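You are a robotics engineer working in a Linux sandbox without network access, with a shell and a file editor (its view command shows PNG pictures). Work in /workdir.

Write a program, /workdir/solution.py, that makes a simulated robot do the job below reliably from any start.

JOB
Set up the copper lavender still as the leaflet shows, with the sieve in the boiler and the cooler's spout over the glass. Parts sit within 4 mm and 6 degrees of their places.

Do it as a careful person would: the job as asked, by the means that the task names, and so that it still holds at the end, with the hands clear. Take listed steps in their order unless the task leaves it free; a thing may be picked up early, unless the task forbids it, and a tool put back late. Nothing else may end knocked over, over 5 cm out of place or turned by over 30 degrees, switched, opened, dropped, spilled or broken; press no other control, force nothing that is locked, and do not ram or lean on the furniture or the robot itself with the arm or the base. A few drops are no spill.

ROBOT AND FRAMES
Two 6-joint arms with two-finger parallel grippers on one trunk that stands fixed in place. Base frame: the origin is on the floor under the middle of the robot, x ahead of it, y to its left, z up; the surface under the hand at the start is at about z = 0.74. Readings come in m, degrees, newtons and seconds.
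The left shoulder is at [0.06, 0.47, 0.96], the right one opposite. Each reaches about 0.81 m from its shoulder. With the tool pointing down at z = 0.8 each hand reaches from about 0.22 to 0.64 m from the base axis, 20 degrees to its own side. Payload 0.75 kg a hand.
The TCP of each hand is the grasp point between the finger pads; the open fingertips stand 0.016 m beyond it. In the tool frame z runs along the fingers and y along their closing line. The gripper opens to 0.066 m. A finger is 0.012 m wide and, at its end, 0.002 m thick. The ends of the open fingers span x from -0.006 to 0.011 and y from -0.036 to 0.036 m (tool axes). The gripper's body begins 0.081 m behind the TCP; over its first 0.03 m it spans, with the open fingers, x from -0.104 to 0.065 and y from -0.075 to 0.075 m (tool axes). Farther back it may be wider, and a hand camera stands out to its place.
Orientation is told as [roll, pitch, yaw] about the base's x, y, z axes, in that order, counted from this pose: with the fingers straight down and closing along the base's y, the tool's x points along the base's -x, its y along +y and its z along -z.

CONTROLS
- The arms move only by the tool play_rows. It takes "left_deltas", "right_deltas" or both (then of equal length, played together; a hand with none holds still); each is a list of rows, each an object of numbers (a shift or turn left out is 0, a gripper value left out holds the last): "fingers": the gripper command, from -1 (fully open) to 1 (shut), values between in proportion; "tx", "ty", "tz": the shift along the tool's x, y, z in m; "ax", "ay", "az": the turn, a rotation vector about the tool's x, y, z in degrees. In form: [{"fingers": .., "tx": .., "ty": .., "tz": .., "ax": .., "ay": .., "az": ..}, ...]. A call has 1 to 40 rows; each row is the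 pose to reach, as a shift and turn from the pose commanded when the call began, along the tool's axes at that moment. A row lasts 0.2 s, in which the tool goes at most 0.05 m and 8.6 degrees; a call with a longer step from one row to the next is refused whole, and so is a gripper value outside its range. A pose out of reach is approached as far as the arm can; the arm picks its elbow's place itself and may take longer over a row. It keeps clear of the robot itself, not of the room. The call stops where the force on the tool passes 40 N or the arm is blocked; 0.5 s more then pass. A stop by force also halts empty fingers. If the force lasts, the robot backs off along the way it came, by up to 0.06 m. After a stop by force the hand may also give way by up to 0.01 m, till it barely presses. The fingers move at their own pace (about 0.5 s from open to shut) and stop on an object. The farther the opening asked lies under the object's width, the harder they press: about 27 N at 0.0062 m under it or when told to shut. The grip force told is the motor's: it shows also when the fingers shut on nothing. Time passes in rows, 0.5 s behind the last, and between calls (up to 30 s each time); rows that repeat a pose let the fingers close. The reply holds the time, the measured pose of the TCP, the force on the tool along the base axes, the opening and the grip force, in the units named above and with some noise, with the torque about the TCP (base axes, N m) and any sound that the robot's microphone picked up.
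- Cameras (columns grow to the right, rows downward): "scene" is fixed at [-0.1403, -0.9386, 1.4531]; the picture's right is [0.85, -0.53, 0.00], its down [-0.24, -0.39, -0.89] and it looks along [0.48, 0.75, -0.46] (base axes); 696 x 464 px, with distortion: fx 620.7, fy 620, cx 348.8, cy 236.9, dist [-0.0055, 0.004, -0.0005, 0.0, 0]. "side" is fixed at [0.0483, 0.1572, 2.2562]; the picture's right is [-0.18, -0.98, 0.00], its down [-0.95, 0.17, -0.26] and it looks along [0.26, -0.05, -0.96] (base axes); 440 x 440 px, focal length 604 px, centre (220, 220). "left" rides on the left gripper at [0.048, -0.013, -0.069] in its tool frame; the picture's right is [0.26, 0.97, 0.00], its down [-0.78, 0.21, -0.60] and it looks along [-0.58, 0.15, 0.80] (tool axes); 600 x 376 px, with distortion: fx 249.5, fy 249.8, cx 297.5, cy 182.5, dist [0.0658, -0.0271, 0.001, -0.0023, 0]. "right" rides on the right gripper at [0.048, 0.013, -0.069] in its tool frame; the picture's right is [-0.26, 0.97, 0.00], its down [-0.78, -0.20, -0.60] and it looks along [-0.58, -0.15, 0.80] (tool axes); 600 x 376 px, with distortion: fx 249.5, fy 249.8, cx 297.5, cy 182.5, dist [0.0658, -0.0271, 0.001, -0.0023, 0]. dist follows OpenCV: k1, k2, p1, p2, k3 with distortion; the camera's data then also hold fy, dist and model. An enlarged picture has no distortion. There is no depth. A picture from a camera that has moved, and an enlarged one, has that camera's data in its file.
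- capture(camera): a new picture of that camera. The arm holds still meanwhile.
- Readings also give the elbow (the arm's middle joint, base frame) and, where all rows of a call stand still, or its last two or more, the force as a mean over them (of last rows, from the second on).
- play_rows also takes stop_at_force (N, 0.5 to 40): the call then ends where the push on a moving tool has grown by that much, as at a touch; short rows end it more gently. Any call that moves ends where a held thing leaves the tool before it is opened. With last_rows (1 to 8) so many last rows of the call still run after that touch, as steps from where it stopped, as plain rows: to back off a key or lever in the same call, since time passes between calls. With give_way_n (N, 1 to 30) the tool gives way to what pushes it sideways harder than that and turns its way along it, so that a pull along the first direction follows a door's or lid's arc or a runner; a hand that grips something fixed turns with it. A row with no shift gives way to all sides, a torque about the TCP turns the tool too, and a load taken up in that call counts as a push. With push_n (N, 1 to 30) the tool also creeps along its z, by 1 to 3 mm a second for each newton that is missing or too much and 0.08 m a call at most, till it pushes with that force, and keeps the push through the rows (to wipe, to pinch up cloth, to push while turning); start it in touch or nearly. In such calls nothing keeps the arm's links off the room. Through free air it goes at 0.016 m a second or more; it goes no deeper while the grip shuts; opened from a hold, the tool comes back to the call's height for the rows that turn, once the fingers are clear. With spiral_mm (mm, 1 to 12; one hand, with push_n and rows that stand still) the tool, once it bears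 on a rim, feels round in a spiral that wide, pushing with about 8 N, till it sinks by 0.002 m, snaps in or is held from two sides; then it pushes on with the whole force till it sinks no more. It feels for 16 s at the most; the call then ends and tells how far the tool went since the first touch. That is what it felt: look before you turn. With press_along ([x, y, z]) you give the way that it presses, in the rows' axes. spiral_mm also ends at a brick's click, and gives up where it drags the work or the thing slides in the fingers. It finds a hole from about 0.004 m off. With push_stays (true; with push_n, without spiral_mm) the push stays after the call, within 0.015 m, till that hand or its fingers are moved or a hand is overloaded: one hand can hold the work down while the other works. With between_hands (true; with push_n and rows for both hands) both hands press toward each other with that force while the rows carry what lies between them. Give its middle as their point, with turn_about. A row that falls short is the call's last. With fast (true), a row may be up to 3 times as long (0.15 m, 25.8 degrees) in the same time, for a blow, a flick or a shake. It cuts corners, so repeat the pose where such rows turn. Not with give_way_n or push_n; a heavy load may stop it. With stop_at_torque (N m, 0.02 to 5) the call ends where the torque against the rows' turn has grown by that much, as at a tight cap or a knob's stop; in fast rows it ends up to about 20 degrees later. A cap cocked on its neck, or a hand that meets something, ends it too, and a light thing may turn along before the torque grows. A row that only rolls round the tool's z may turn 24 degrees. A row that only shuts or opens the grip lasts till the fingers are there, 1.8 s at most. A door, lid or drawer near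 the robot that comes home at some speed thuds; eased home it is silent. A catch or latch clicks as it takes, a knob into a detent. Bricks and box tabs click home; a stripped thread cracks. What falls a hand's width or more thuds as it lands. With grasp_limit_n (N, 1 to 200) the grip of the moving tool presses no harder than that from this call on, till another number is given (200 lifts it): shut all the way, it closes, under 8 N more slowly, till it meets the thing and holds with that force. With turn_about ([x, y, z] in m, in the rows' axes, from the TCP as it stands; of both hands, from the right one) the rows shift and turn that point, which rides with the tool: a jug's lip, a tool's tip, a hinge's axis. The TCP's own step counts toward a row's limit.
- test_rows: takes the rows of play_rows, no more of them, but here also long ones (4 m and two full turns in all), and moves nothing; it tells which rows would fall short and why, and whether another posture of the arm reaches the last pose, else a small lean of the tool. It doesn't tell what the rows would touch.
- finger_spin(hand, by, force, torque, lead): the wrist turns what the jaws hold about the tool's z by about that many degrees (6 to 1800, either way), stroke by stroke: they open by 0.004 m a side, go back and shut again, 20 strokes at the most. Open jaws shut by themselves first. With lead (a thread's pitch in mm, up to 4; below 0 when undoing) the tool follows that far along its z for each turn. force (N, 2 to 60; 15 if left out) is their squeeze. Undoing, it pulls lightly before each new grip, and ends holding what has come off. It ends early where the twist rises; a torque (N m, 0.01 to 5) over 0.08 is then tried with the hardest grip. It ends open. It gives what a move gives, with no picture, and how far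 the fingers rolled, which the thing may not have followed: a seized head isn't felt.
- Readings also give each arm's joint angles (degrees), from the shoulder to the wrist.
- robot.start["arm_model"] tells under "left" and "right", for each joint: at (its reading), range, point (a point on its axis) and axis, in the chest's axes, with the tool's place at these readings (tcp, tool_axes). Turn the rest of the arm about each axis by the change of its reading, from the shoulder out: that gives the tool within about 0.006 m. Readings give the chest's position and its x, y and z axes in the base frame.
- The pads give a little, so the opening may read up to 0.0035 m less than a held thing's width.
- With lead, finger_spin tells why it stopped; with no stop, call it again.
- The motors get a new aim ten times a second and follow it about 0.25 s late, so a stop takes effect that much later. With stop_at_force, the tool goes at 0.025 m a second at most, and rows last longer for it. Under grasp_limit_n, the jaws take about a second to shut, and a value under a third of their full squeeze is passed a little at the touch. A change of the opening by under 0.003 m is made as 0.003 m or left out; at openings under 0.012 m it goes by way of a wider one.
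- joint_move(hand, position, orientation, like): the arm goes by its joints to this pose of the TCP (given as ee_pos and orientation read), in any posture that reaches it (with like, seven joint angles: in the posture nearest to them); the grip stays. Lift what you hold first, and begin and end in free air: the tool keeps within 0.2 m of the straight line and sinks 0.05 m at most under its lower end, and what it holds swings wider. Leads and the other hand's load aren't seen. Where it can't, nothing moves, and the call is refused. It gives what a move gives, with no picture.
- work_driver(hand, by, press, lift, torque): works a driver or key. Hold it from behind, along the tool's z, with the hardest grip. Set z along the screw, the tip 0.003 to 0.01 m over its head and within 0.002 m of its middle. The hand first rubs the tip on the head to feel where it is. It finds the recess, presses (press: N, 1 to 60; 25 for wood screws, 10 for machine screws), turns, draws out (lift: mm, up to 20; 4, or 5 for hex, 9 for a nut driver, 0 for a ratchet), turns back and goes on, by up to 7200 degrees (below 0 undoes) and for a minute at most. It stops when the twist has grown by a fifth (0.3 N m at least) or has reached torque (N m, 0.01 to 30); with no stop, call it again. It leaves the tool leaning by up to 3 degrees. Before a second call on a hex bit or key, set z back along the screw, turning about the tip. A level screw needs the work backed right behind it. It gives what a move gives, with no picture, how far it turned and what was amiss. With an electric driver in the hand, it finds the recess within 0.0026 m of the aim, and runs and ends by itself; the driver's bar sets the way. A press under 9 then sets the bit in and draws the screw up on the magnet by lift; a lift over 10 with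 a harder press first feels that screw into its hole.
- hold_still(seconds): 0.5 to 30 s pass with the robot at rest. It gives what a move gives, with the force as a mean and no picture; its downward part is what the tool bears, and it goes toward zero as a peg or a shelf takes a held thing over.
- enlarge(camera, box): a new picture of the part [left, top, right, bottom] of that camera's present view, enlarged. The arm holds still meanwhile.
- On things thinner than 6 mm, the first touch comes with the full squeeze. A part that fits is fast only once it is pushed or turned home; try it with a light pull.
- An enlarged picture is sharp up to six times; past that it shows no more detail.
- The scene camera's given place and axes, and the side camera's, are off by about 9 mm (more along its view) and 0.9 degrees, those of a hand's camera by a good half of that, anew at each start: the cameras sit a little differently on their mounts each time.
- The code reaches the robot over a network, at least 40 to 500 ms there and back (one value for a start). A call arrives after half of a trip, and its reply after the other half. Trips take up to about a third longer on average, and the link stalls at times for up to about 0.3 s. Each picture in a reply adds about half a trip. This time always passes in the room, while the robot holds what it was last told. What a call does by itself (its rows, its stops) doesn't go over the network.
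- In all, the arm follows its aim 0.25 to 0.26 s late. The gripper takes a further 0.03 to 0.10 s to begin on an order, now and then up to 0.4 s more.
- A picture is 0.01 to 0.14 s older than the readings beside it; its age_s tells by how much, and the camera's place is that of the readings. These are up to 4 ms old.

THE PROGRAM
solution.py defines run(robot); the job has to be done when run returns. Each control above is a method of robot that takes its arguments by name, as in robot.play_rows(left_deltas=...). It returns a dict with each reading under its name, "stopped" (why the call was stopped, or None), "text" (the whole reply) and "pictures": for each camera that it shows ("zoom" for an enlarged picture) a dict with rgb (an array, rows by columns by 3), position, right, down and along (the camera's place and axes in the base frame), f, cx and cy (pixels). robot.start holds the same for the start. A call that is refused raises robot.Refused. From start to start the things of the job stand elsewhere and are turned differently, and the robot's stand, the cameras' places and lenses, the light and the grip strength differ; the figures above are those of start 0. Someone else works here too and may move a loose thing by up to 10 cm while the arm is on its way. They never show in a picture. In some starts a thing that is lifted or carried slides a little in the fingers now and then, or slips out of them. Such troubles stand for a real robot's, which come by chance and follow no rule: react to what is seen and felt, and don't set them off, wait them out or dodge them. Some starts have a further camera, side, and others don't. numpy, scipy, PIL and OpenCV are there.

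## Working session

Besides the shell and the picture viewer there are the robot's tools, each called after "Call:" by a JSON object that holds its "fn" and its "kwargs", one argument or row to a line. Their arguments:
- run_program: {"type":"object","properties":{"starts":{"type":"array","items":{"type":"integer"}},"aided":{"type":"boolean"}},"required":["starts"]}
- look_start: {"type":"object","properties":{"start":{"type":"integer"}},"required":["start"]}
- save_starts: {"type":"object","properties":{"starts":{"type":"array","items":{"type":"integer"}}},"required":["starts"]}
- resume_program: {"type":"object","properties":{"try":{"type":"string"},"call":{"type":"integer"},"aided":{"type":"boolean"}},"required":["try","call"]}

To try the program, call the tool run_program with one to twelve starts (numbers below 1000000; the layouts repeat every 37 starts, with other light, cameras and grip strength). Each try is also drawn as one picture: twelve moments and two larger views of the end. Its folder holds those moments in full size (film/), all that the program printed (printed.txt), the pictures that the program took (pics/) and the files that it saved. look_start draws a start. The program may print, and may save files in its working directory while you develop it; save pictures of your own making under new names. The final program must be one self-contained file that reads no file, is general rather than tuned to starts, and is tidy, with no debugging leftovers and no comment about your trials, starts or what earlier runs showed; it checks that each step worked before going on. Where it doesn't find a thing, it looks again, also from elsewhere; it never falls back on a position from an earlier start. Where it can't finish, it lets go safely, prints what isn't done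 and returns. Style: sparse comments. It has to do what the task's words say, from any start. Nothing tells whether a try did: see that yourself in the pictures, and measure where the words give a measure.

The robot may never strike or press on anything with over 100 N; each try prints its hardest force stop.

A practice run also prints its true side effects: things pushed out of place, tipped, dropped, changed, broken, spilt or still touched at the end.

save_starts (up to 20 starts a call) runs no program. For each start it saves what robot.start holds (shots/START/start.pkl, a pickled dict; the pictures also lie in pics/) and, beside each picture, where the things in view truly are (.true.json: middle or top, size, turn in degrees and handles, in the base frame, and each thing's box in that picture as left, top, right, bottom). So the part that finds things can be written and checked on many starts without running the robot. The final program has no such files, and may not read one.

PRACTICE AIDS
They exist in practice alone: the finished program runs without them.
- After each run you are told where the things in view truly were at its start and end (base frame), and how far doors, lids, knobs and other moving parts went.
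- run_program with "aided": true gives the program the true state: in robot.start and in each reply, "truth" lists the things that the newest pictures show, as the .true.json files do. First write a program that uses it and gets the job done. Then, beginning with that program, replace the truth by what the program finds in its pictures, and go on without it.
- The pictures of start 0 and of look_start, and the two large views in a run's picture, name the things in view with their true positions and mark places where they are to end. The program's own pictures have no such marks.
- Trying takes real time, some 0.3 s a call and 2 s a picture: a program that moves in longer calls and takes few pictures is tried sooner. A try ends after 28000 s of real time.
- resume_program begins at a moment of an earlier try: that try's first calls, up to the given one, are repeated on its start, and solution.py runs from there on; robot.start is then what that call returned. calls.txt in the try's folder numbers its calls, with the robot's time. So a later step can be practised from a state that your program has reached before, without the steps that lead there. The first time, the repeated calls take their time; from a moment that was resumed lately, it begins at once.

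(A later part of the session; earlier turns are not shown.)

View /workdir/runs/022_start279/film.png

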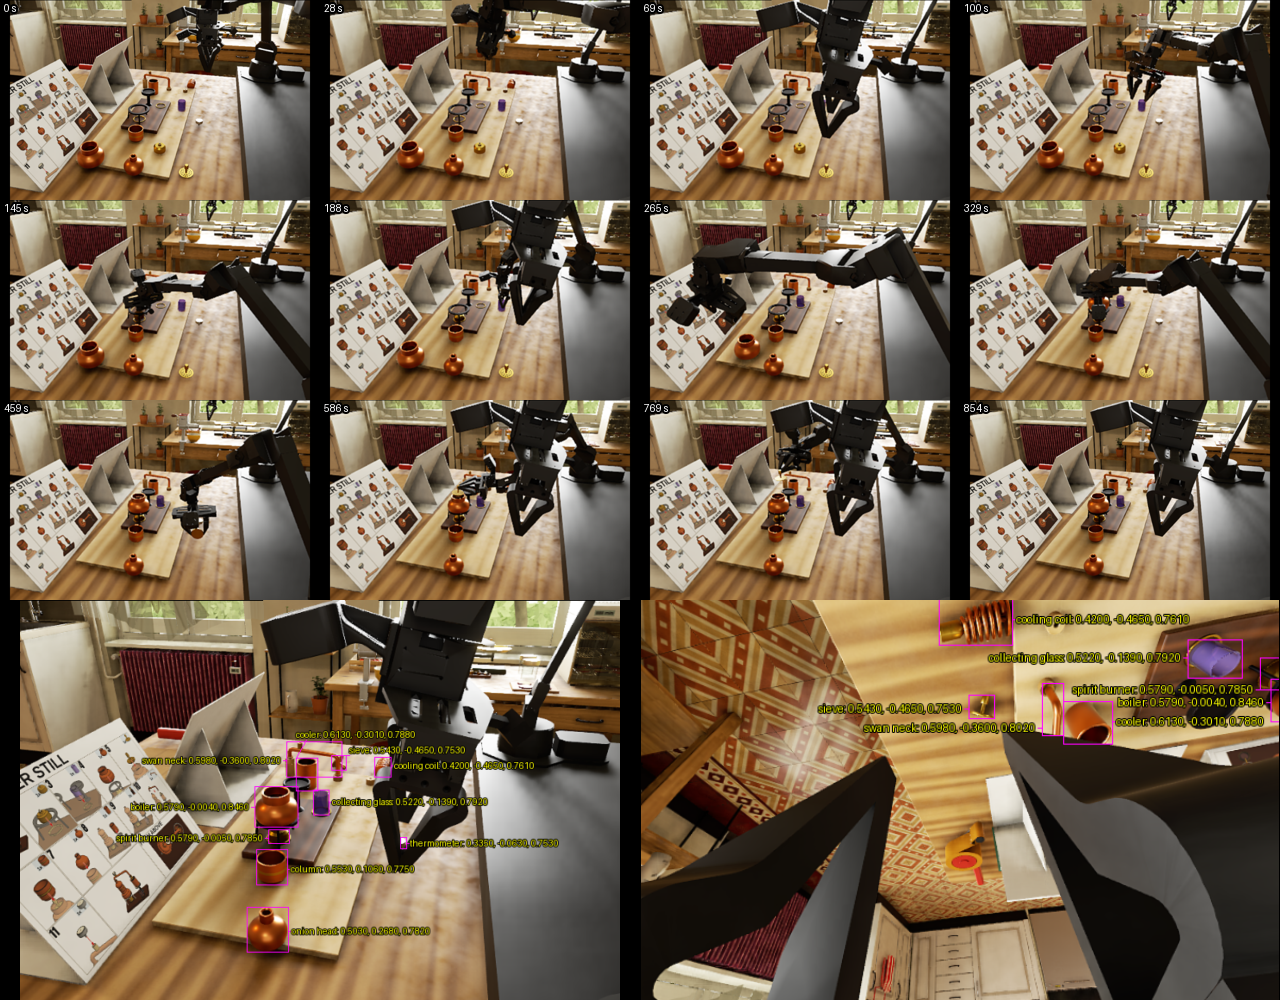

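```bash
cd /workdir; cat src/c_vision.py | sed -n 60,263p
```

```text
class View:
    """One picture, taken by the camera at `frame`."""

    def __init__(self, pic, frame):
        self.frame, self.rgb = frame, np.asarray(pic["rgb"])
        self.f = np.array([pic["f"], pic.get("fy", pic["f"])])
        self.c = np.array([pic["cx"], pic["cy"]]) - PIXEL_ORIGIN
        self.dist = np.array(pic.get("dist", np.zeros(5)), float)
        self.size = np.array(self.rgb.shape[1::-1])
        smooth = cv2.GaussianBlur(self.rgb.astype(np.float32), (0, 0), 0.7)
        gx = cv2.Scharr(smooth, -1, 1, 0, scale=1 / 32)
        gy = cv2.Scharr(smooth, -1, 0, 1, scale=1 / 32)
        self.tensor = np.dstack([(gx * gx).sum(2), (gx * gy).sum(2), (gy * gy).sum(2)])
        self.screens, self.wide = [], True

    def eye(self):
        return self.frame.world()[:3, 3]

    def project(self, P):
        Q = carry(inverse(self.frame.world()), P)
        return np.where(Q[..., 2:] > 0.01, self.on_picture(Q[..., :2] / np.maximum(Q[..., 2:], 1e-3)), -1e4)

    def on_picture(self, xy):
        if self.dist.any():
            x, y = np.moveaxis(xy / np.maximum(norm(xy)[..., None] / 4, 1), -1, 0)
            k1, k2, p1, p2, k3 = self.dist.tolist()
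            r2 = np.minimum(x * x + y * y, 2.6)
            s = 1 + r2 * (k1 + r2 * (k2 + r2 * k3))
            xy = np.stack([x * s + 2 * p1 * x * y + p2 * (r2 + 2 * x * x),
                           y * s + 2 * p2 * x * y + p1 * (r2 + 2 * y * y)], -1)
        return np.clip(xy * self.f + self.c, -8e3, 8e3)

    def inside(self, uv, margin=3):
        return ((uv > margin) & (uv < self.size - 1 - margin)).all(-1)

    def faces(self, body):
        """Whether some of the body may lie in the picture."""
        c = carry(inverse(self.frame.world()), body.centre())
        low, high = -self.c / self.f, (self.size - self.c) / self.f
        sides = unit([(1, 0, -low[0]), (0, 1, -low[1]), (-1, 0, high[0]), (0, -1, high[1])])
        return (sides @ c > -body.shape.radius).all()

    @staticmethod
    def sample(image, uv):
        uv = uv.astype(np.float32).reshape(len(uv), -1, 2)
        return cv2.remap(image, uv, None, cv2.INTER_LINEAR, borderMode=cv2.BORDER_REPLICATE)

    def hidden(self, P, bodies):
        out, eye = np.zeros(len(P), bool), self.eye()
        for b in list(bodies) + self.screens:
            live = ~out
            if live.any() and self.faces(b):
                Ti = inverse(b.world())
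                out[live] = b.shape.blocks(carry(Ti, P[live]), carry(Ti, eye))
        return out


class Edges:
    """The edge points that a body should show in a view, and the picture's edges near each."""

    def __init__(self, view, body, others, reach, spacing=3.0):
        self.view, self.body = view, body
        W, eye = body.world(), view.eye()
        rows, first = [], 0
        for k, s in enumerate(body.shape.solids):
            if s.drawn:
                P, D, N, rim, ok = s.outline(carry(inverse(W), eye))
                rows.append(np.c_[P, D, N, rim, first + np.arange(len(P)), np.full(len(P), k)][ok])
                first += len(P)
        rows = np.concatenate(rows)
        P, D, N = carry(W, rows[:, :3]), rows[:, 3:6] @ W[:3, :3].T, rows[:, 6:9] @ W[:3, :3].T
        uv = view.project(P)
        t = view.project(P + 1e-4 * D) - uv
        keep = np.nonzero(view.inside(uv) & (norm(np.cross(D, unit(P - eye))) > 0.15))[0]
        if len(keep):
            lifted = P[keep] + 0.3 * MM * N[keep] + 1.2 * MM * unit(eye - P[keep])
            keep = keep[~view.hidden(lifted, [body] + [b for b in others if b is not body])]
        if len(keep):
            keep = keep[np.argsort(-rows[keep, 9], kind="stable")]
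            cells = np.floor(uv[keep] / spacing).astype(int) @ [1, 4096]
            keep = keep[np.unique(cells, return_index=True)[1]]
        self.P, self.uv, self.rim = P[keep], uv[keep], rows[keep, 9] > 0
        self.index, self.solid = rows[keep, 10].astype(int), rows[keep, 11].astype(int)
        self.count = len(keep)
        if not self.count:
            return
        n = unit(t[keep])[:, ::-1] * [1, -1]
        G = np.stack([((view.project(self.P + 1e-5 * e) - self.uv) * n).sum(1) / 1e-5 for e in np.eye(3)], 1)
        sign = np.where((G * N[keep]).sum(1) < 0, -1.0, 1.0)[:, None]
        self.n, self.G = n * sign, G * sign
        self.blur = np.hypot(1, 0.2 * MM * norm(G))[:, None]
        self.read(reach)

    def read(self, reach):
        steps = np.arange(-int(reach) - 1, int(reach) + 2)
        at = self.uv[:, None] + steps[:, None] * self.n[:, None]
        J = self.view.sample(self.view.tensor, at)
        nx, ny = self.n[:, :1], self.n[:, 1:]
        across = np.maximum(J[..., 0] * nx * nx + 2 * J[..., 1] * nx * ny + J[..., 2] * ny * ny, 0)
        g = np.sqrt(across)
        a, b, c = g[:, :-2], g[:, 1:-1], g[:, 2:]
        aligned = (across / (J[..., 0] + J[..., 2] + 1.0))[:, 1:-1] ** 6
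        peak = (b > a) & (b >= c) & self.view.inside(at[:, 1:-1], 1)
        bend = np.maximum(2 * b - a - c, 1e-6)
        self.strength = np.where(peak, aligned * b * b / (b * b + 50) * bend / (bend + 0.6), 0)
        self.offset = steps[1:-1] + np.where(peak, 0.5 * (c - a) / bend, 0)

    def slopes(self, free):
        mine, cameras = self.body.chain(), self.view.frame.chain()
        return np.concatenate([((f in mine) - (f in cameras)) * f.slopes(self.P, self.G) for f in free], 1)

    def support(self, width=0.9):
        """For each point, how clear an edge lies on it (0 to 1)."""
        if not self.count:
            return np.zeros(0)
        return (self.strength * np.exp(-0.5 * (self.offset / self.blur / width) ** 2)).max(1)


def stacked_cov(free):
    C = np.zeros((6 * len(free), 6 * len(free)))
    for k, f in enumerate(free):
        C[6 * k:6 * k + 6, 6 * k:6 * k + 6] = (f.cov + f.cov.T) / 2 + 1e-11 * np.eye(6)
    return C


def search(J, strength, weight, L, start, rng):
    """The likeliest nudge within the prior (L L') by repeated sampling; J gives pixels per nudge."""
    reach = strength.shape[1] // 2
    A = J @ L
    scale = np.linalg.svd(A, compute_uv=False)[0] / math.sqrt(len(A))
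    rows = np.arange(len(A)) * strength.shape[1]
    H = A.T @ A / len(A)
    z = np.r_[np.zeros((1, len(L))), rng.standard_normal((2500, len(L)))]
    shift = J @ start
    width = float(np.clip(scale / 3, 1.0, 5.0))
    while True:
        k = np.arange(-int(2.5 * width), int(2.5 * width) + 1)
        table = np.zeros_like(strength)
        padded = np.pad(strength, ((0, 0), (k[-1], k[-1])))
        for j in k:
            np.maximum(table, padded[:, k[-1] + j:][:, :table.shape[1]] * math.exp(-0.5 * (j / width) ** 2), out=table)
        table[:, [0, -1]] = 0
        table = (table * weight[:, None]).astype(np.float32).ravel()
        step = np.linalg.cholesky(np.linalg.inv(np.eye(len(L)) * 2 + H * (3 / width ** 2)))
        for _ in range(3):
            at = np.clip(z @ A.T + shift + reach + 0.5, 0, 2 * reach).astype(np.int32) + rows
            score = table[at].sum(1) * 0.35 - 0.5 * (z * z).sum(1)
            best = z[np.argsort(-score)[:40]]
            z = np.r_[best, np.repeat(best, 20, 0) + rng.standard_normal((800, len(L))) @ step.T]
        if width <= 1.0:
            return start + L @ best[0]
        width = max(1.0, width / 1.8)


def fit(views, bodies, free, others=(), wide=True, rounds=3, keep=True, guess=()):
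    """Moves the frames in `free` till the bodies' edges lie on the pictures'. Returns the edges."""
    rng = np.random.default_rng(0)
    prior, C = [f.T.copy() for f in free], stacked_cov(free)
    info, L = np.linalg.inv(C), np.linalg.cholesky(C)
    for f, T in zip(free, guess):
        f.T = T
    scene = list(bodies) + [b for b in others if b not in bodies]
    H = info
    for k in range(rounds + 1):
        edges = [e for v in views for b in bodies if v.faces(b) for e in [Edges(v, b, scene, 4)] if e.count]
        if not edges or k == rounds:
            break
        J = np.concatenate([e.slopes(free) for e in edges])
        back = np.concatenate([difference(T, f.T, f.pivot) for T, f in zip(prior, free)])
        d = np.zeros(len(C))
        weight = np.concatenate([np.where(e.rim, 1.0, 0.7) for e in edges])
        blur = np.concatenate([e.blur for e in edges])
        if wide and k == 0:
            reach = np.clip(3 * np.percentile(norm(J @ L), 90) + 3, 5, 90)
            for e in edges:
                e.read(reach)
        strength = np.concatenate([e.strength for e in edges])
        offset = np.concatenate([e.offset for e in edges])
        if wide and k == 0:
            pick = rng.permutation(len(J))[:500]
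            d = search(J[pick], strength[pick], weight[pick] * len(J) / len(pick), L, back, rng)
        top = np.argsort(-strength * np.exp(-0.5 * ((offset - (J @ d)[:, None]) / 3) ** 2), 1)[:, :3]
        strength, offset = np.take_along_axis(strength, top, 1), np.take_along_axis(offset, top, 1)
        for width in (1.6, 1.3, 1.0, 1.0, 0.8, 0.8) if k < rounds - 1 else (1.0, 0.8, 0.7, 0.7, 0.7):
            p = strength * np.exp(-0.5 * ((offset - (J @ d)[:, None]) / blur / width) ** 2)
            p *= (weight / (p.sum(1) + 0.15))[:, None] / (EDGE_NOISE * blur) ** 2
            H = info + J.T @ (J * p.sum(1)[:, None])
            d = np.linalg.solve(H, info @ back + J.T @ (p * offset).sum(1))
        for i, f in enumerate(free):
            f.T = nudged(f.T, d[6 * i:6 * i + 6], f.pivot)
    if keep:
        C = np.linalg.inv(H)
        for i, f in enumerate(free):
            f.cov = C[6 * i:6 * i + 6, 6 * i:6 * i + 6]
    return edges


def agreement(edges, body=None):
    """The mean edge support of a body's points, and their number."""
    s = [e.support() for e in edges if body is None or e.body is body]
    s = np.concatenate(s) if s else np.zeros(0)
    return (float(s.mean()) if len(s) else 0.0), len(s)
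```

```bash
cd /workdir; awk -F'[][]' '$2>=455 && $2<=530' runs/022_start293/dbg.txt | cut -c1-250; echo; awk -F'[][]' '$2>=600' runs/022_start263/dbg.txt | cut -c1-330 | head -50
```

```text
[455] right observe [ 0.3 -0.2 -0.  -0.1 -0.  -0.1] sd [0.2 0.2 0.2 0.1 0.  0. ] | board 0.87/210 | stand 0.51/446 | collecti 0.26/182 | boiler 0.44/240 | column 0.25/258 | onion he 0.48/117 | cooler 0.52/148 | cooling  0.40/582 [-0.5  0.2 -0.1 -0.2 
[463] right observe [-0.5 -0.5  0.5 -0.1  0.   0.1] sd [0.2 0.2 0.2 0.1 0.  0. ] | board 0.88/209 | stand 0.48/454 | collecti 0.28/163 | boiler 0.46/249 | column 0.28/243 | onion he 0.38/78 | cooler 0.47/195 | cooling  0.40/558 [-0.   0.   0.1 -0.1  
[463] down cooling coil 0.05600000000000001 [ 0.7  0.2 -1.   0.3 -0.6 -0. ]
[467] right observe [-0.1 -0.  -0.2  0.1 -0.1 -0.1] sd [0.2 0.1 0.2 0.1 0.  0. ] | board 0.87/208 | stand 0.51/488 | collecti 0.29/118 | boiler 0.48/257 | column 0.27/185 | onion he 0.32/45 | cooler 0.45/206 | cooling  0.44/458 [ 0.1  0.  -0.2  0.3 -
[467] down cooling coil 0.031000000000000007 [ 2.2 -1.6  0.1 -1.2  0.1 -0.3]
[471] right observe [ 0.2 -0.2  0.  -0.1 -0.   0. ] sd [0.1 0.1 0.2 0.1 0.  0. ] | board 0.86/209 | stand 0.48/579 | collecti 0.31/65 | boiler 0.50/251 | column 0.32/114 | cooler 0.46/171 | cooling  0.48/325 [ 0.2  0.1 -0.   0.3 -2.4  0.5]
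[471] down cooling coil 0.0 [ 2.4 -1.9  2.2 -2.2  0.5 -0.1]
[471] let go cooling coil [ 2.4 -1.9  2.2 -2.2  0.5 -0.1]
[476] right observe [ 0.1  0.4  0.1 -0.   0.   0.1] sd [0.1 0.1 0.2 0.  0.  0. ] | board 0.85/167 | stand 0.55/921 | collecti 0.29/264 | boiler 0.54/203 | column 0.29/105 | onion he 0.08/15 | cooler 0.60/514 | cooling  0.48/345 [ 1.3 -0.8  1.5 -0.9 -
[476] misfit cooling coil [ 0.8 -0.6  0.7 -0.9 -0.1 -0. ] True
[479] right observe [ 0.4  1.3  0.7 -0.4  0.  -0. ] sd [0.4 0.2 0.3 0.1 0.1 0.1] | board 0.51/655 | stand 0.65/96
[482] right observe [-0.2 -0.2  0.2  0.   0.1 -0.1] sd [0.5 0.4 0.3 0.1 0.1 0.1] | board 0.63/496
[482] found swan neck 0.63 [ 0.673 -0.377  0.803] tilt 0 [-0.  0.  1.] 
[482] ===== swan neck  911.8
[482] plan swan neck  right seat cost 4.0 width 12 tilts 42u 42u drop 0.0 [54. 25.] [ 58. -57.]
[486] right observe [-0.8  0.  -0.   0.1  0.1 -0.1] sd [0.5 0.4 0.5 0.1 0.2 0.2] | board 0.66/169 | swan nec 0.57/427 [ 1.1 -0.6 -0.7  0.2  0.1 -0.1]
[489] right observe [0.1 0.2 0.  0.  0.  0. ] sd [0.5 0.3 0.4 0.1 0.1 0.2] | board 0.67/145 | swan nec 0.59/437 [-0.4  0.4  0.2  0.2  0.  -0. ]
[491] right observe [-0.  -0.2  0.1 -0.  -0.  -0. ] sd [0.5 0.3 0.3 0.1 0.2 0.2] | board 0.61/75 | swan nec 0.53/208 [-0.1  0.1  0.1  0.1  0.   0.1]
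[495] closed swan neck 0.0109 31.9 [ 0.1 -0.1 -3.5 -0.2  0.2  0.2]
[496] the right arm stopped: stopped in row 6 (right hand): the held thing left the tool; the commanded pose is now the measured one
[500] right observe [-0.2  0.1 -0.3 -0.2 -0.1  0.1] sd [0.3 0.4 0.3 0.1 0.1 0.1] | board 0.67/290 | stand 0.40/149
[503] right observe [ 0.1 -0.1 -0.3  0.1 -0.  -0. ] sd [0.5 0.5 0.4 0.1 0.1 0.1] | board 0.72/377
[506] right observe [ 0.2  1.2  1.1 -0.3  0.   0. ] sd [0.5 0.3 0.4 0.1 0.1 0.1] | board 0.58/705 | stand 0.70/89
[509] right observe [-0.3 -0.1  0.2  0.   0.  -0. ] sd [0.6 0.6 0.4 0.1 0.1 0.1] | board 0.72/496
[509] found swan neck 0.45 [ 0.765 -0.313  0.787] tilt 138 [ 0.5 -0.4 -0.7] 
[512] right observe [-0.5 -0.2 -0.8  0.1  0.1 -0. ] sd [0.5 0.5 0.3 0.1 0.1 0.1] | board 0.69/414
[515] right observe [ 0.1  0.5 -0.4  0.1 -0.  -0. ] sd [0.4 0.4 0.4 0.2 0.1 0.1] | board 0.65/241
[515] found swan neck 0.44 [ 0.767 -0.318  0.795] tilt 152 [ 0.5 -0.1 -0.9] 
[515] ===== swan neck  978.7
[515] no grip brings the swan neck to its place
[518] right observe [ 0.6  0.2 -0.1 -0.   0.  -0. ] sd [0.2 0.4 0.2 0.1 0.1 0.1] | board 0.78/287 | stand 0.48/44 | cooler 0.51/76
[521] right observe [-0.3  0.1  0.1 -0.1 -0.1 -0. ] sd [0.3 0.3 0.4 0.1 0.1 0. ] | board 0.64/272 | stand 0.52/567 | thermome 0.52/16 | collecti 0.35/145
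[521] found swan neck 0.35 [ 0.772 -0.317  0.776] tilt 145 [ 0.6 -0.  -0.8] 
[521] ===== swan neck  1003.8
[521] no grip brings the swan neck to its place
[525] right observe [-0.3 -0.2 -0.1  0.1  0.  -0.1] sd [0.5 0.4 0.3 0.1 0.1 0.1] | board 0.72/383
[528] right observe [-0.2  0.1 -0.2  0.1 -0.   0. ] sd [0.4 0.5 0.3 0.1 0.1 0.1] | board 0.65/277
[528] found swan neck 0.38 [ 0.77  -0.327  0.8  ] tilt 158 [ 0.4 -0.1 -0.9] 
[528] ===== swan neck  1029.4
[528] no grip brings the swan neck to its place

[600] right observe [-0.4  0.1 -0.1 -0.2 -0.   0.3] sd [0.1 0.1 0.1 0.  0.1 0.1] | board 0.37/166 | stand 0.47/504 | spirit b 0.54/15 | collecti 0.41/35 | boiler 0.53/16 | thermome 0.55/180 [-0.  -0.1 -0.   0.7 -0.2 -1. ]
[603] right observe [ 0.  -0.2 -0.7 -0.  -0.  -0. ] sd [0.6 0.4 0.5 0.2 0.2 0.2] | swan nec 0.55/147 | thermome 0.60/178 [-0.1  0.1  0.2 -0.1 -0.   0.1]
[606] right observe [ 0.3  0.1  0.3 -0.  -0.   0. ] sd [0.5 0.4 0.4 0.2 0.2 0.2] | swan nec 0.60/254 | thermome 0.54/174 [-0.1  0.   0.1  0.  -0.1 -0.1]
[609] right observe [-0.6 -0.2 -0.   0.   0.   0. ] sd [0.4 0.3 0.3 0.2 0.2 0.2] | onion he 0.50/41 | swan nec 0.64/321 | thermome 0.55/142 [-0.2 -0.1  0.3  0.  -0.2  0. ]
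[609] down thermometer 0.0 [ 1.2  0.2  0.3  0.2 -0.3  0. ]
[609] let go thermometer [ 1.2  0.2  0.3  0.2 -0.3  0. ]
[614] right observe [ 0.1 -0.3  0.1 -0.1 -0.   0. ] sd [0.4 0.4 0.3 0.1 0.2 0.2] | onion he 0.43/21 | swan nec 0.58/329 | thermome 0.58/158 [0.8 0.1 0.2 0.2 0.1 0. ]
[614] misfit thermometer [ 0.8  0.1  0.3  0.2  0.1 -0. ] True
[617] right observe [-0.2 -0.5  0.1 -0.   0.1 -0.1] sd [0.4 0.4 0.3 0.1 0.1 0. ] | board 0.81/256 | stand 0.47/821 | collecti 0.37/205 [-0.1 -0.4  0.   0.9  0.5 -0. ] | boiler 0.57/243 [ 0.4  0.3 -0.7 -0.   0.5 -0. ] | column 0.21/234 [-0.2 -0.3 -0.1  0.1  0.  -0. ] | onion he 0.29/170 [ 0.5  0.7 -0.6 -0.1 -0.8  0. ] | cooler 0.
[620] right observe [-1.4 -0.5 -0.  -0.  -0.2  0.1] sd [0.3 0.3 0.3 0.1 0.1 0.1] | board 0.63/326 | stand 0.47/783 | collecti 0.38/204 [ 0.   0.  -1.   0.5  0.8  0. ] | boiler 0.42/175 [-0.  -0.1  0.1  0.7  0.6 -0. ] | column 0.37/271 [ 0.4  0.2 -0.3  0.2 -0.   0. ] | onion he 0.34/224 [-0.6 -0.6  0.7  0.7 -0.1 -0. ] | cooler 0.
[623] right observe [ 0.1 -0.4 -0.2  0.1  0.1 -0. ] sd [0.3 0.3 0.2 0.1 0.1 0. ] | board 0.85/368 | stand 0.48/805 | spirit b 0.33/21 [ 0.1 -0.1 -0.  -0.  -0.   0. ] | collecti 0.41/202 [-0.   0.5  0.6 -0.4 -0.8 -0. ] | boiler 0.39/223 [ 0.   0.1  0.  -0.3 -0.6  0. ] | column 0.24/227 [-0.3  0.2  0.1  0.  -0.1  0. ] | onion he 0
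[623] misfit spirit burner [-0.1  0.7 -0.  -0.2 -0.  -0. ] True
[623] misfit collecting glass [ 1.2  0.2  0.4  1.2  0.7 -0. ] True
[623] misfit boiler [ 0.9 -0.5 -0.7 -0.2  0.7  0. ] True
[623] misfit sieve [ 0.2  0.4  1.3 -0.1  0.4 -0. ] True
[623] misfit column [ 0.4 -0.5  0.6 -0.2 -0.4  0. ] True
[623] misfit onion head [-0.1 -0.8  0.6  0.3 -0.3  0. ] True
[623] misfit cooler [ 0.9 -0.8 -0.3  0.2 -0.3 -0.5] True
[623] misfit cooling coil [-0.9 -3.1  0.5 -3.   1.8  0. ] False
[623] misfit swan neck [-0.6  0.9 -0.4  0.1  0.6  1.1] True
[623] misfit thermometer [ 1.4  0.2  0.3 -0.4  0.5  0. ] True
[626] right observe [-0.6  0.2  0.4  0.1 -0.  -0. ] sd [0.3 0.3 0.3 0.1 0.1 0.1] | board 0.64/263 | stand 0.36/528 | collecti 0.42/261 | cooler 0.51/503 | swan nec 0.50/319 | thermome 0.32/40
[629] right observe [-0.6  0.3 -0.  -0.1 -0.1 -0.1] sd [0.3 0.3 0.3 0.  0.  0.1] | board 0.87/131 | stand 0.39/551 | spirit b 0.54/40 | boiler 0.40/217 | column 0.29/146 | cooler 0.48/498 | swan nec 0.46/236 | thermome 0.31/32
[632] right observe [-0.  -0.4  0.  -0.   0.  -0.2] sd [0.3 0.2 0.3 0.  0.  0. ] | board 0.88/318 | stand 0.62/859 | collecti 0.32/162 | boiler 0.41/102 | column 0.29/138 | onion he 0.31/87 | cooler 0.38/335 | swan nec 0.20/165 | thermome 0.30/20
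[636] left observe [ 0.1 -0.1 -0.4  0.  -0.1 -0.1] sd [0.2 0.2 0.2 0.  0.  0. ] | board 0.53/151 | stand 0.41/980 | collecti 0.47/205 | boiler 0.50/296 | column 0.35/275 | onion he 0.37/275 | cooler 0.40/393 | swan nec 0.50/415 | thermome 0.53/46
[640] right observe [ 0.5 -0.7 -0.8  0.1 -0.1  0.1] sd [0.3 0.3 0.3 0.  0.1 0. ] | board 0.69/326 | stand 0.39/1174 | spirit b 0.36/51 | collecti 0.41/236 | boiler 0.33/165 | column 0.13/53 | cooler 0.40/293 | swan nec 0.15/28
[643] right observe [ 0.4  0.7 -1.1 -0.1  0.  -0. ] sd [0.5 0.5 0.4 0.1 0.1 0. ] | board 0.64/400 | stand 0.41/280 | spirit b 0.53/14 | collecti 0.31/35 | cooler 0.44/160 | swan nec 0.20/30
[646] right observe [ 0.9 -0.3  0.2  0.1 -0.   0.1] sd [0.3 0.6 0.5 0.1 0.1 0.1] | board 0.55/639 | stand 0.43/348 | spirit b 0.11/30 | collecti 0.39/46 | boiler 0.32/75 | column 0.15/71 | onion he 0.25/26 | cooler 0.36/79 | swan nec 0.59/84
[649] right observe [-0.1  0.5 -0.1 -0.   0.   0. ] sd [0.3 0.2 0.3 0.  0.1 0. ] | board 0.68/576 | stand 0.49/520 | collecti 0.27/119 | boiler 0.53/28 | column 0.45/18 | onion he 0.23/32 | swan nec 0.23/39 | thermome 0.24/30
[653] left observe [-0.9 -0.6 -0.8  0.  -0.2  0. ] sd [0.3 0.3 0.3 0.  0.1 0.1] | board 0.81/174 | stand 0.46/1006 | spirit b 0.37/46 | collecti 0.36/138 | boiler 0.39/280 | column 0.26/239 | onion he 0.27/122 | cooler 0.28/35 | swan nec 0.56/146 | thermome 0.46/32
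[656] left observe [-0.1 -0.1 -0.3 -0.1  0.1 -0. ] sd [0.7 0.7 0.6 0.1 0.1 0.1] | board 0.91/169
[659] left observe [-0.4  0.3  0.4 -0.1  0.1 -0.1] sd [0.7 0.8 0.8 0.1 0.1 0.1] | board 0.64/310
[662] left observe [ 0.7  0.8 -0.6 -0.2  0.1 -0.1] sd [0.4 0.3 0.3 0.1 0.1 0. ] | board 0.84/279 | stand 0.40/735 | spirit b 0.40/46 | collecti 0.52/153 | boiler 0.54/180 | column 0.31/121 | onion he 0.31/39
[666] right observe [-1.6  0.3  0.6 -0.1 -0.1 -0.1] sd [0.2 0.4 0.3 0.  0.1 0.1] | board 0.72/214 | stand 0.43/913 | spirit b 0.21/14 | collecti 0.36/241 | boiler 0.44/107 | column 0.23/87 | onion he 0.31/77 | cooler 0.42/413 | swan nec 0.49/250
[669] right observe [-0.1 -0.7 -0.5  0.1 -0.1  0.1] sd [0.3 0.4 0.3 0.1 0.1 0. ] | board 0.64/462 | stand 0.37/386 | collecti 0.31/92 | boiler 0.60/19 | cooler 0.47/94
[672] right observe [-0.3 -0.1  0.3 -0.2 -0.  -0.1] sd [0.6 0.4 0.6 0.1 0.1 0.1] | board 0.58/571 | stand 0.61/223 | collecti 0.29/25 | boiler 0.32/20 | column 0.25/16 | onion he 0.23/17
[676] right observe [ 0.3 -0.7 -0.2 -0.  -0.  -0.1] sd [0.4 0.4 0.5 0.  0.1 0. ] | board 0.58/692 | stand 0.43/583 | collecti 0.30/151 | onion he 0.14/25 | cooler 0.31/94 | swan nec 0.43/116 | thermome 0.37/33
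[680] left observe [ 0.6  1.3 -0.4 -0.   0.1  0. ] sd [0.3 0.3 0.3 0.1 0.1 0. ] | board 0.66/368 | stand 0.50/739 | spirit b 0.35/65 | collecti 0.58/87 | boiler 0.38/243 | column 0.28/200 | onion he 0.31/87 | cooler 0.36/23 | swan nec 0.17/30 | thermome 0.28/25
[683] left observe [-0.4 -0.3 -0.2  0.  -0.1 -0.1] sd [0.4 0.5 0.3 0.1 0.1 0.1] | board 0.88/210 | stand 0.43/273 | boiler 0.39/110 | column 0.32/36
[686] left observe [ 1.2 -0.2 -0.2 -0.   0.1 -0. ] sd [0.4 0.6 0.6 0.1 0.1 0.1] | board 0.69/423 | boiler 0.24/16 | column 0.19/28 | onion he 0.15/58 | swan nec 0.32/50
[689] left observe [ 1.2 -0.5  0.7 -0.   0.1 -0.1] sd [0.3 0.5 0.5 0.  0.1 0.1] | board 0.49/449 | stand 0.40/1067 | spirit b 0.27/95 | collecti 0.31/116 | boiler 0.31/235 | column 0.24/217 | onion he 0.21/72 | cooler 0.36/136 | swan nec 0.56/116 | thermome 0.52/17
[693] right observe [ 0.2 -0.6 -1.3  0.2 -0.1  0.2] sd [0.3 0.3 0.3 0.  0.1 0. ] | board 0.56/611 | stand 0.47/939 | collecti 0.42/170 | boiler 0.35/56 | column 0.20/47 | onion he 0.16/25 | cooler 0.45/257 | swan nec 0.36/110 | thermome 0.30/20
[696] right observe [ 0.2  0.8 -0.9 -0.2 -0.  -0.1] sd [0.6 0.5 0.6 0.1 0.1 0.1] | board 0.52/244 | stand 0.59/172
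[699] right observe [ 0.   0.2  0.   0.1 -0.1  0.1] sd [0.7 0.6 0.7 0.1 0.1 0.1] | board 0.57/113
[702] right observe [ 0.2 -0.4 -0.2  0.  -0.   0.1] sd [0.3 0.5 0.5 0.1 0.1 0.1] | board 0.54/738 | stand 0.41/448 | spirit b 0.16/18 | collecti 0.38/95 | boiler 0.32/62 | column 0.14/52 | onion he 0.26/51 | cooler 0.31/42 | swan nec 0.49/80 | thermome 0.37/24
[706] left observe [ 0.1 -0.  -1.2 -0.   0.1 -0.1] sd [0.3 0.3 0.4 0.  0.1 0. ] | board 0.73/459 | stand 0.44/934 | spirit b 0.29/89 | collecti 0.51/116 | boiler 0.28/221 | column 0.22/196 | onion he 0.22/84 | cooler 0.20/24 | swan nec 0.52/76 | thermome 0.34/20
[709] left observe [ 0.  -0.2 -0.7  0.   0.1  0.1] sd [0.6 0.5 0.7 0.1 0.1 0.1] | board 0.65/250 | stand 0.44/195 | spirit b 0.16/33 | boiler 0.44/36
[712] left observe [ 0.4 -0.   0.4  0.2 -0.   0. ] sd [0.6 0.6 0.8 0.1 0.1 0.1] | board 0.49/337 | stand 0.57/125
[715] left observe [ 0.7 -0.4 -0.6 -0.1  0.1 -0. ] sd [0.4 0.5 0.7 0.1 0.1 0.1] | board 0.58/584 | stand 0.44/377 | spirit b 0.27/32 | boiler 0.29/66 | column 0.20/58 | onion he 0.16/51 | swan nec 0.25/27
[719] right observe [-0.1 -0.6  0.1 -0.1  0.1 -0.1] sd [0.3 0.2 0.3 0.1 0.1 0. ] | board 0.87/262 | stand 0.60/847 | collecti 0.31/164 | boiler 0.37/118 | column 0.27/99 | onion he 0.26/46 | cooler 0.38/353 | swan nec 0.18/135 | thermome 0.38/29
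```

```bash
cd /workdir; cat src/f_locate.py; sed -n 1,59p src/c_vision.py
```

```text
# ---------------------------------------------------------------- locating the loose parts

AREA = [(0.05, -0.12), (0.05, -0.36), (-0.16, -0.36), (-0.16, -0.12),
        (0.05, 0.12), (0.05, 0.36), (-0.16, 0.36), (-0.16, 0.12)]


def ground(cell, P):
    """The height of the table, the board or the stand's plate under the points."""
    z = TABLE_Z
    for body, half, rise in ((cell.board, (0.16, 0.34), 0.012), (cell.stand, (0.075, 0.13), 0.016)):
        z = z + rise * (np.abs(carry(inverse(body.T), P)[..., :2]) < half).all(-1)
    return z


def over_stand(cell, P):
    return ground(cell, P) > TABLE_Z + 0.02


def attitudes(kind, upright):
    """The ways that a loose part may be turned."""
    turns = about(2, np.arange(1 if len(kind.shape.solids) < 3 else 12) * 30 * DEG)
    return turns if upright else np.concatenate([swing(EZ, axis) @ turns for axis in sphere(70)])


def resting(cell, shape, spots, turns):
    """Poses of the shape over each spot, turned in each way, down on the ground."""
    rise = -((shape.corners - shape.centre) @ turns[:, 2].T).min(0)
    centre = np.c_[spots[:, :2], ground(cell, spots)][:, None] + np.outer(rise, EZ)
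    return pose(centre - turns @ shape.centre, turns).reshape(-1, 4, 4)


def hovering(cell, part):
    P = carry(part.world(), part.shape.corners)
    return (P[:, 2] - ground(cell, P)).min()


def busy_spots(maps, spots, most):
    """The spots that show the most edges in all pictures."""
    total = seen = 0
    for m in maps:
        y, x = m.pixels(m.view.project(spots))
        blur = 0.012 * m.scale
        density = (cv2.GaussianBlur(m.image(m.bold), (0, 0), blur)
                   / (cv2.GaussianBlur(m.open.astype(np.float32), (0, 0), blur) + 0.1))
        total, seen = total + np.log1p(density[y, x] * m.scale / 10) * m.open[y, x], seen + m.open[y, x]
    return spots[np.argsort(-total / (seen + 0.3))[:most]]


def evidence(edges, body=None):
    """The edge support of a body, lessened where little of it was in sight."""
    support, count = agreement(edges, body)
    return support * count / (count + 25)


def find_spin(views, part, things):
    """Turns the cooler or the coil about its axis till its pipe fits best. Returns how well that is."""
    T, scores, spins = part.T, [], np.arange(0, 360, 8 if not part.kind.round else 30) * DEG
    for spin in spins:
        part.T = T @ pose(R=about(2, spin))
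        edges = [Edges(v, part, [b for b in things if b is not part] + [part], 5) for v in views if v.faces(part)]
        support = np.concatenate([e.support(1.6)[e.solid == 1] for e in edges] + [np.zeros(12)])
        scores.append(support.mean())
    part.T = T @ pose(R=about(2, spins[np.argmax(scores)]))
    return max(scores)


def flipped(part):
    return nudged(part.T, np.r_[0, 0, 0, math.pi * part.T[:3, 0]], part.pivot)


def find_mouth(views, glass, things):
    """Turns the glass end for end if its floor and inner rim fit better so. Returns by how much they do."""
    poses = glass.T, flipped(glass)
    scores = [sum(agreement([Edges(v, Body("inside", GLASS_INSIDE, T), things, 4)])[0] for v in views if v.faces(glass))
              for T in poses]
    glass.T = poses[np.argmax(scores)]
    return np.ptp(scores)


def steady(cell, part):
    """Sets a part that stands nearly upright on the table or the board exactly on its ground."""
    axis, level = part.T[:3, 2], ground(cell, part.T[:3, 3])
    stands = angle(axis, EZ) < 6 * DEG and abs(part.T[2, 3] - level) < 0.005
    if stands and part.kind is not NECK and not over_stand(cell, part.T[:3, 3]):
        part.T = nudged(part.T, np.r_[0, 0, 0, turn_of(swing(axis, EZ))], part.pivot)
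        part.T[2, 3] = level
        part.doubt(2, 0.3, 0.4)
    else:
        part.doubt(2, 3)


def tried(cell, name, T, views):
    """The evidence for a part as fitted from the pose T, and that part."""
    part, things = Part(name, T), cell.things()
    edges = fit(views, [part], [part], things, keep=False)
    if evidence(edges) > 0.2 and (part.kind is GLASS or len(part.shape.solids) == 2):
        part.plain = (find_mouth if part.kind is GLASS else find_spin)(views, part, things) > 0.22
        edges = fit(views, [part], [part], things, wide=False, keep=False)
    return evidence(edges), part


def overlap(cell, a, b):
    """Whether two parts would take up the same room. On the stand they do nest."""
    apart = norm(a.centre() - b.centre())
    if apart > a.shape.radius + b.shape.radius or over_stand(cell, b.centre()):
        return False
    inside = b.shape.distance(carry(inverse(b.world()) @ a.world(), a.shape.skin(0.006))) < -MM
    return inside.mean() > 0.02 or apart < 0.02


def locate(cell, names, views, spots, hints=()):
    """Looks for the named parts near the spots, and enters those that the pictures leave no doubt about.
    Hints are poses near which the first of them may be too, on the ground or not."""
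    found = [tried(cell, names[0], T, views) for T in hints]
    for upright in (True, False):
        wanted = [n for n in names if n not in cell.parts]
        if not wanted:
            return
        maps = [EdgeMap(v, (v.eye()[2] - TABLE_Z - 0.03) / 0.85, cell.things(), cell.parts.values()) for v in views]
        likely = busy_spots(maps, spots, 200 * len(wanted) + 300)
        for name in wanted:
            kind = KIT[name]
            T = resting(cell, kind.shape, likely, attitudes(kind, upright))
            T, score = hunt(maps, kind.shape, T, [0.006, 0.004, 0.002], cell.rng, len(kind.shape.solids) < 3, most=100)
            fits = [tried(cell, name, T[k], views) for k in np.nonzero(score[:4] >= min(score[0], 0.7 * score[0]))[0]]
            fits.append(tried(cell, name, flipped(max(fits, key=lambda f: f[0])[1]), views))
            found += [(worth - 20 * max(abs(hovering(cell, part)) - 0.004, 0), part) for worth, part in fits]
        if len(hints) and not upright:
            shape = KIT[names[0]].shape
            T = jittered(np.array(hints), 3000, np.r_[[0.01] * 3, [25 * DEG] * 3], shape.centre, cell.rng)
            T = hunt(maps, shape, T, [0.006, 0.004, 0.002], cell.rng, len(shape.solids) < 3)[0]
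            found += [tried(cell, names[0], M, views) for M in T[:3]]
        CANDIDATES.append(list(found))  #dbg
        for worth, part in sorted(found, key=lambda f: -f[0]):
            if (worth > SURE + 0.11 * upright and part.name not in cell.parts
                    and not any(overlap(cell, part, b) for b in cell.parts.values())):
                steady(cell, part)
                cell.parts[part.name] = part
                part.worth = worth  #dbg
                print("found", part.name, "%.2f" % worth, part.centre().round(3), "tilt %.0f" % (angle(part.T[:3, 2], EZ) / DEG), part.T[:3, 2].round(1), "" if part.plain else "unsure")  #dbg
CANDIDATES = []  #dbg


def spots_near(cell, centre, reach):
    x, y = grid(np.arange(-0.36, 0.165, 0.007), np.arange(-0.58, 0.58, 0.007))
    spots = carry(cell.board.T, np.c_[x, y, 0 * x + 0.028])
    return spots[norm((spots - centre)[:, :2]) < reach]


def scan(cell, target, distance, radius, subjects=()):
    """Looks at the target from a side that it was not lately seen from."""
    used = [sight for point, sight in cell.looked if norm(point - target) < 0.08][-3:]
    arm = cell.face(target, distance, used)
    views, edges = cell.observe(arm, subjects, (target, radius))
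    cell.looked.append((target, unit(target - views[0].eye())))
    return views, edges


def survey(cell):
    """Looks over the whole work area till every part is found."""
    views = []
    for distance, nearer, wider in ((0.42, 0, 1), (0.42, 0, 1), (0.38, 0.1, 1.25), (0.34, 0, 1)):
        for x, y in AREA:
            views += scan(cell, carry(cell.board.T, [x - nearer, y * wider, 0.03]), distance, 0.15)[0][1:]
        if "swan neck" not in cell.parts:
            worth, neck = tried(cell, "swan neck", cell.board.T @ NECK_ON_POSTS, views)
            if worth > SURE:
                neck.doubt(2, 1.5)
                cell.parts[neck.name] = neck
        views = views[-16:]
        locate(cell, list(KIT), views, spots_near(cell, WORK_AREA, 1.0))
        if len(cell.parts) == len(KIT):
            return
    raise Trouble("not found: " + ", ".join(n for n in KIT if n not in cell.parts))


def seek(cell, last, target, distance, radius, reach, hints=()):
    """Looks for a part within `reach` of the target, from two sides or more. Returns it if it is there."""
    views, part, cell.sought = [], None, last
    try:
        for looks in (2, 1, 1):
            views += [scan(cell, target, distance, radius)[0][-1] for _ in range(looks)]
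            locate(cell, [last.name], views, spots_near(cell, target, reach), hints)
            part = cell.parts.pop(last.name, None)
            if part is None or part.plain:
                break
    finally:
        cell.sought = None
    return part


def inspect(cell, name):
    """Makes sure of a part's pose by close looks, and seeks it farther and farther off if it has gone."""
    for _ in range(3):
        if name not in cell.parts:
            survey(cell)
        last = cell.parts.pop(name)
        part = seek(cell, last, last.centre(), 0.27, last.shape.radius + 0.028, 0.025, [last.T])
        if part:
            cell.parts[name] = part
            return part
        part = seek(cell, last, np.r_[last.centre()[:2], TABLE_Z + 0.03], 0.4, 0.17, 0.16)
        if part:
            cell.parts[name] = part
    raise Trouble(f"the {name} can't be made out")
# ---------------------------------------------------------------- fitting shapes to pictures

PIXEL_ORIGIN, EDGE_NOISE = 0.5, 1.5


def spread(shift, tilt, spin=None, height=None):
    """A covariance for a nudge, from deviations in mm and degrees."""
    height = shift if height is None else height
    spin = tilt if spin is None else spin
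    return np.diag(np.r_[np.array([shift, shift, height]) * MM, np.array([tilt, tilt, spin]) * DEG] ** 2)


class Frame:
    """A pose within a parent frame, with how well it is known."""

    def __init__(self, T, parent=None, cov=None, pivot=np.zeros(3)):
        self.T, self.parent, self.cov, self.pivot = T, parent, cov, pivot

    def world(self):
        return self.T if self.parent is None else self.parent.world() @ self.T

    def chain(self):
        return [self] + (self.parent.chain() if self.parent else [])

    def slopes(self, P, G):
        """How G . P changes as this frame is nudged, for world points P that ride with it."""
        R = self.parent.world()[:3, :3] if self.parent else np.eye(3)
        return np.c_[G @ R, np.cross(P - carry(self.world(), self.pivot), G) @ R]


class Body(Frame):
    def __init__(self, name, shape, T, parent=None, cov=None):
        super().__init__(T, parent, cov, shape.centre)
        self.name, self.shape = name, shape

    def centre(self):
        return carry(self.world(), self.shape.centre)


class Part(Body):
    """A part of the kit. `play` is added to its spread after each look; `misses` counts the looks in a row
    that should have shown it and did not; `plain` tells whether the pictures left no doubt how it is turned."""

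    def __init__(self, name, T):
        super().__init__(name, KIT[name].shape, T)
        self.kind, self.seated, self.misses, self.plain = KIT[name], False, 0, True
        self.doubt(3, 7)

    def doubt(self, shift, tilt, height=None):
        """Sets how far the part may be off, in mm and degrees; a height goes along its axis."""
        axes = np.kron(np.eye(2), self.T[:3, :3])
        spin = 0.3 if self.kind.round and len(self.shape.solids) == 1 else max(tilt, 3)
        self.cov = axes @ spread(shift, tilt, spin, height) @ axes.T
        self.play = self.cov / 16


def camera_pose(pic):
    R = np.stack([pic["right"], pic["down"], pic["along"]], 1)
    return pose(pic["position"], Rotation.from_matrix(R).as_matrix())
```

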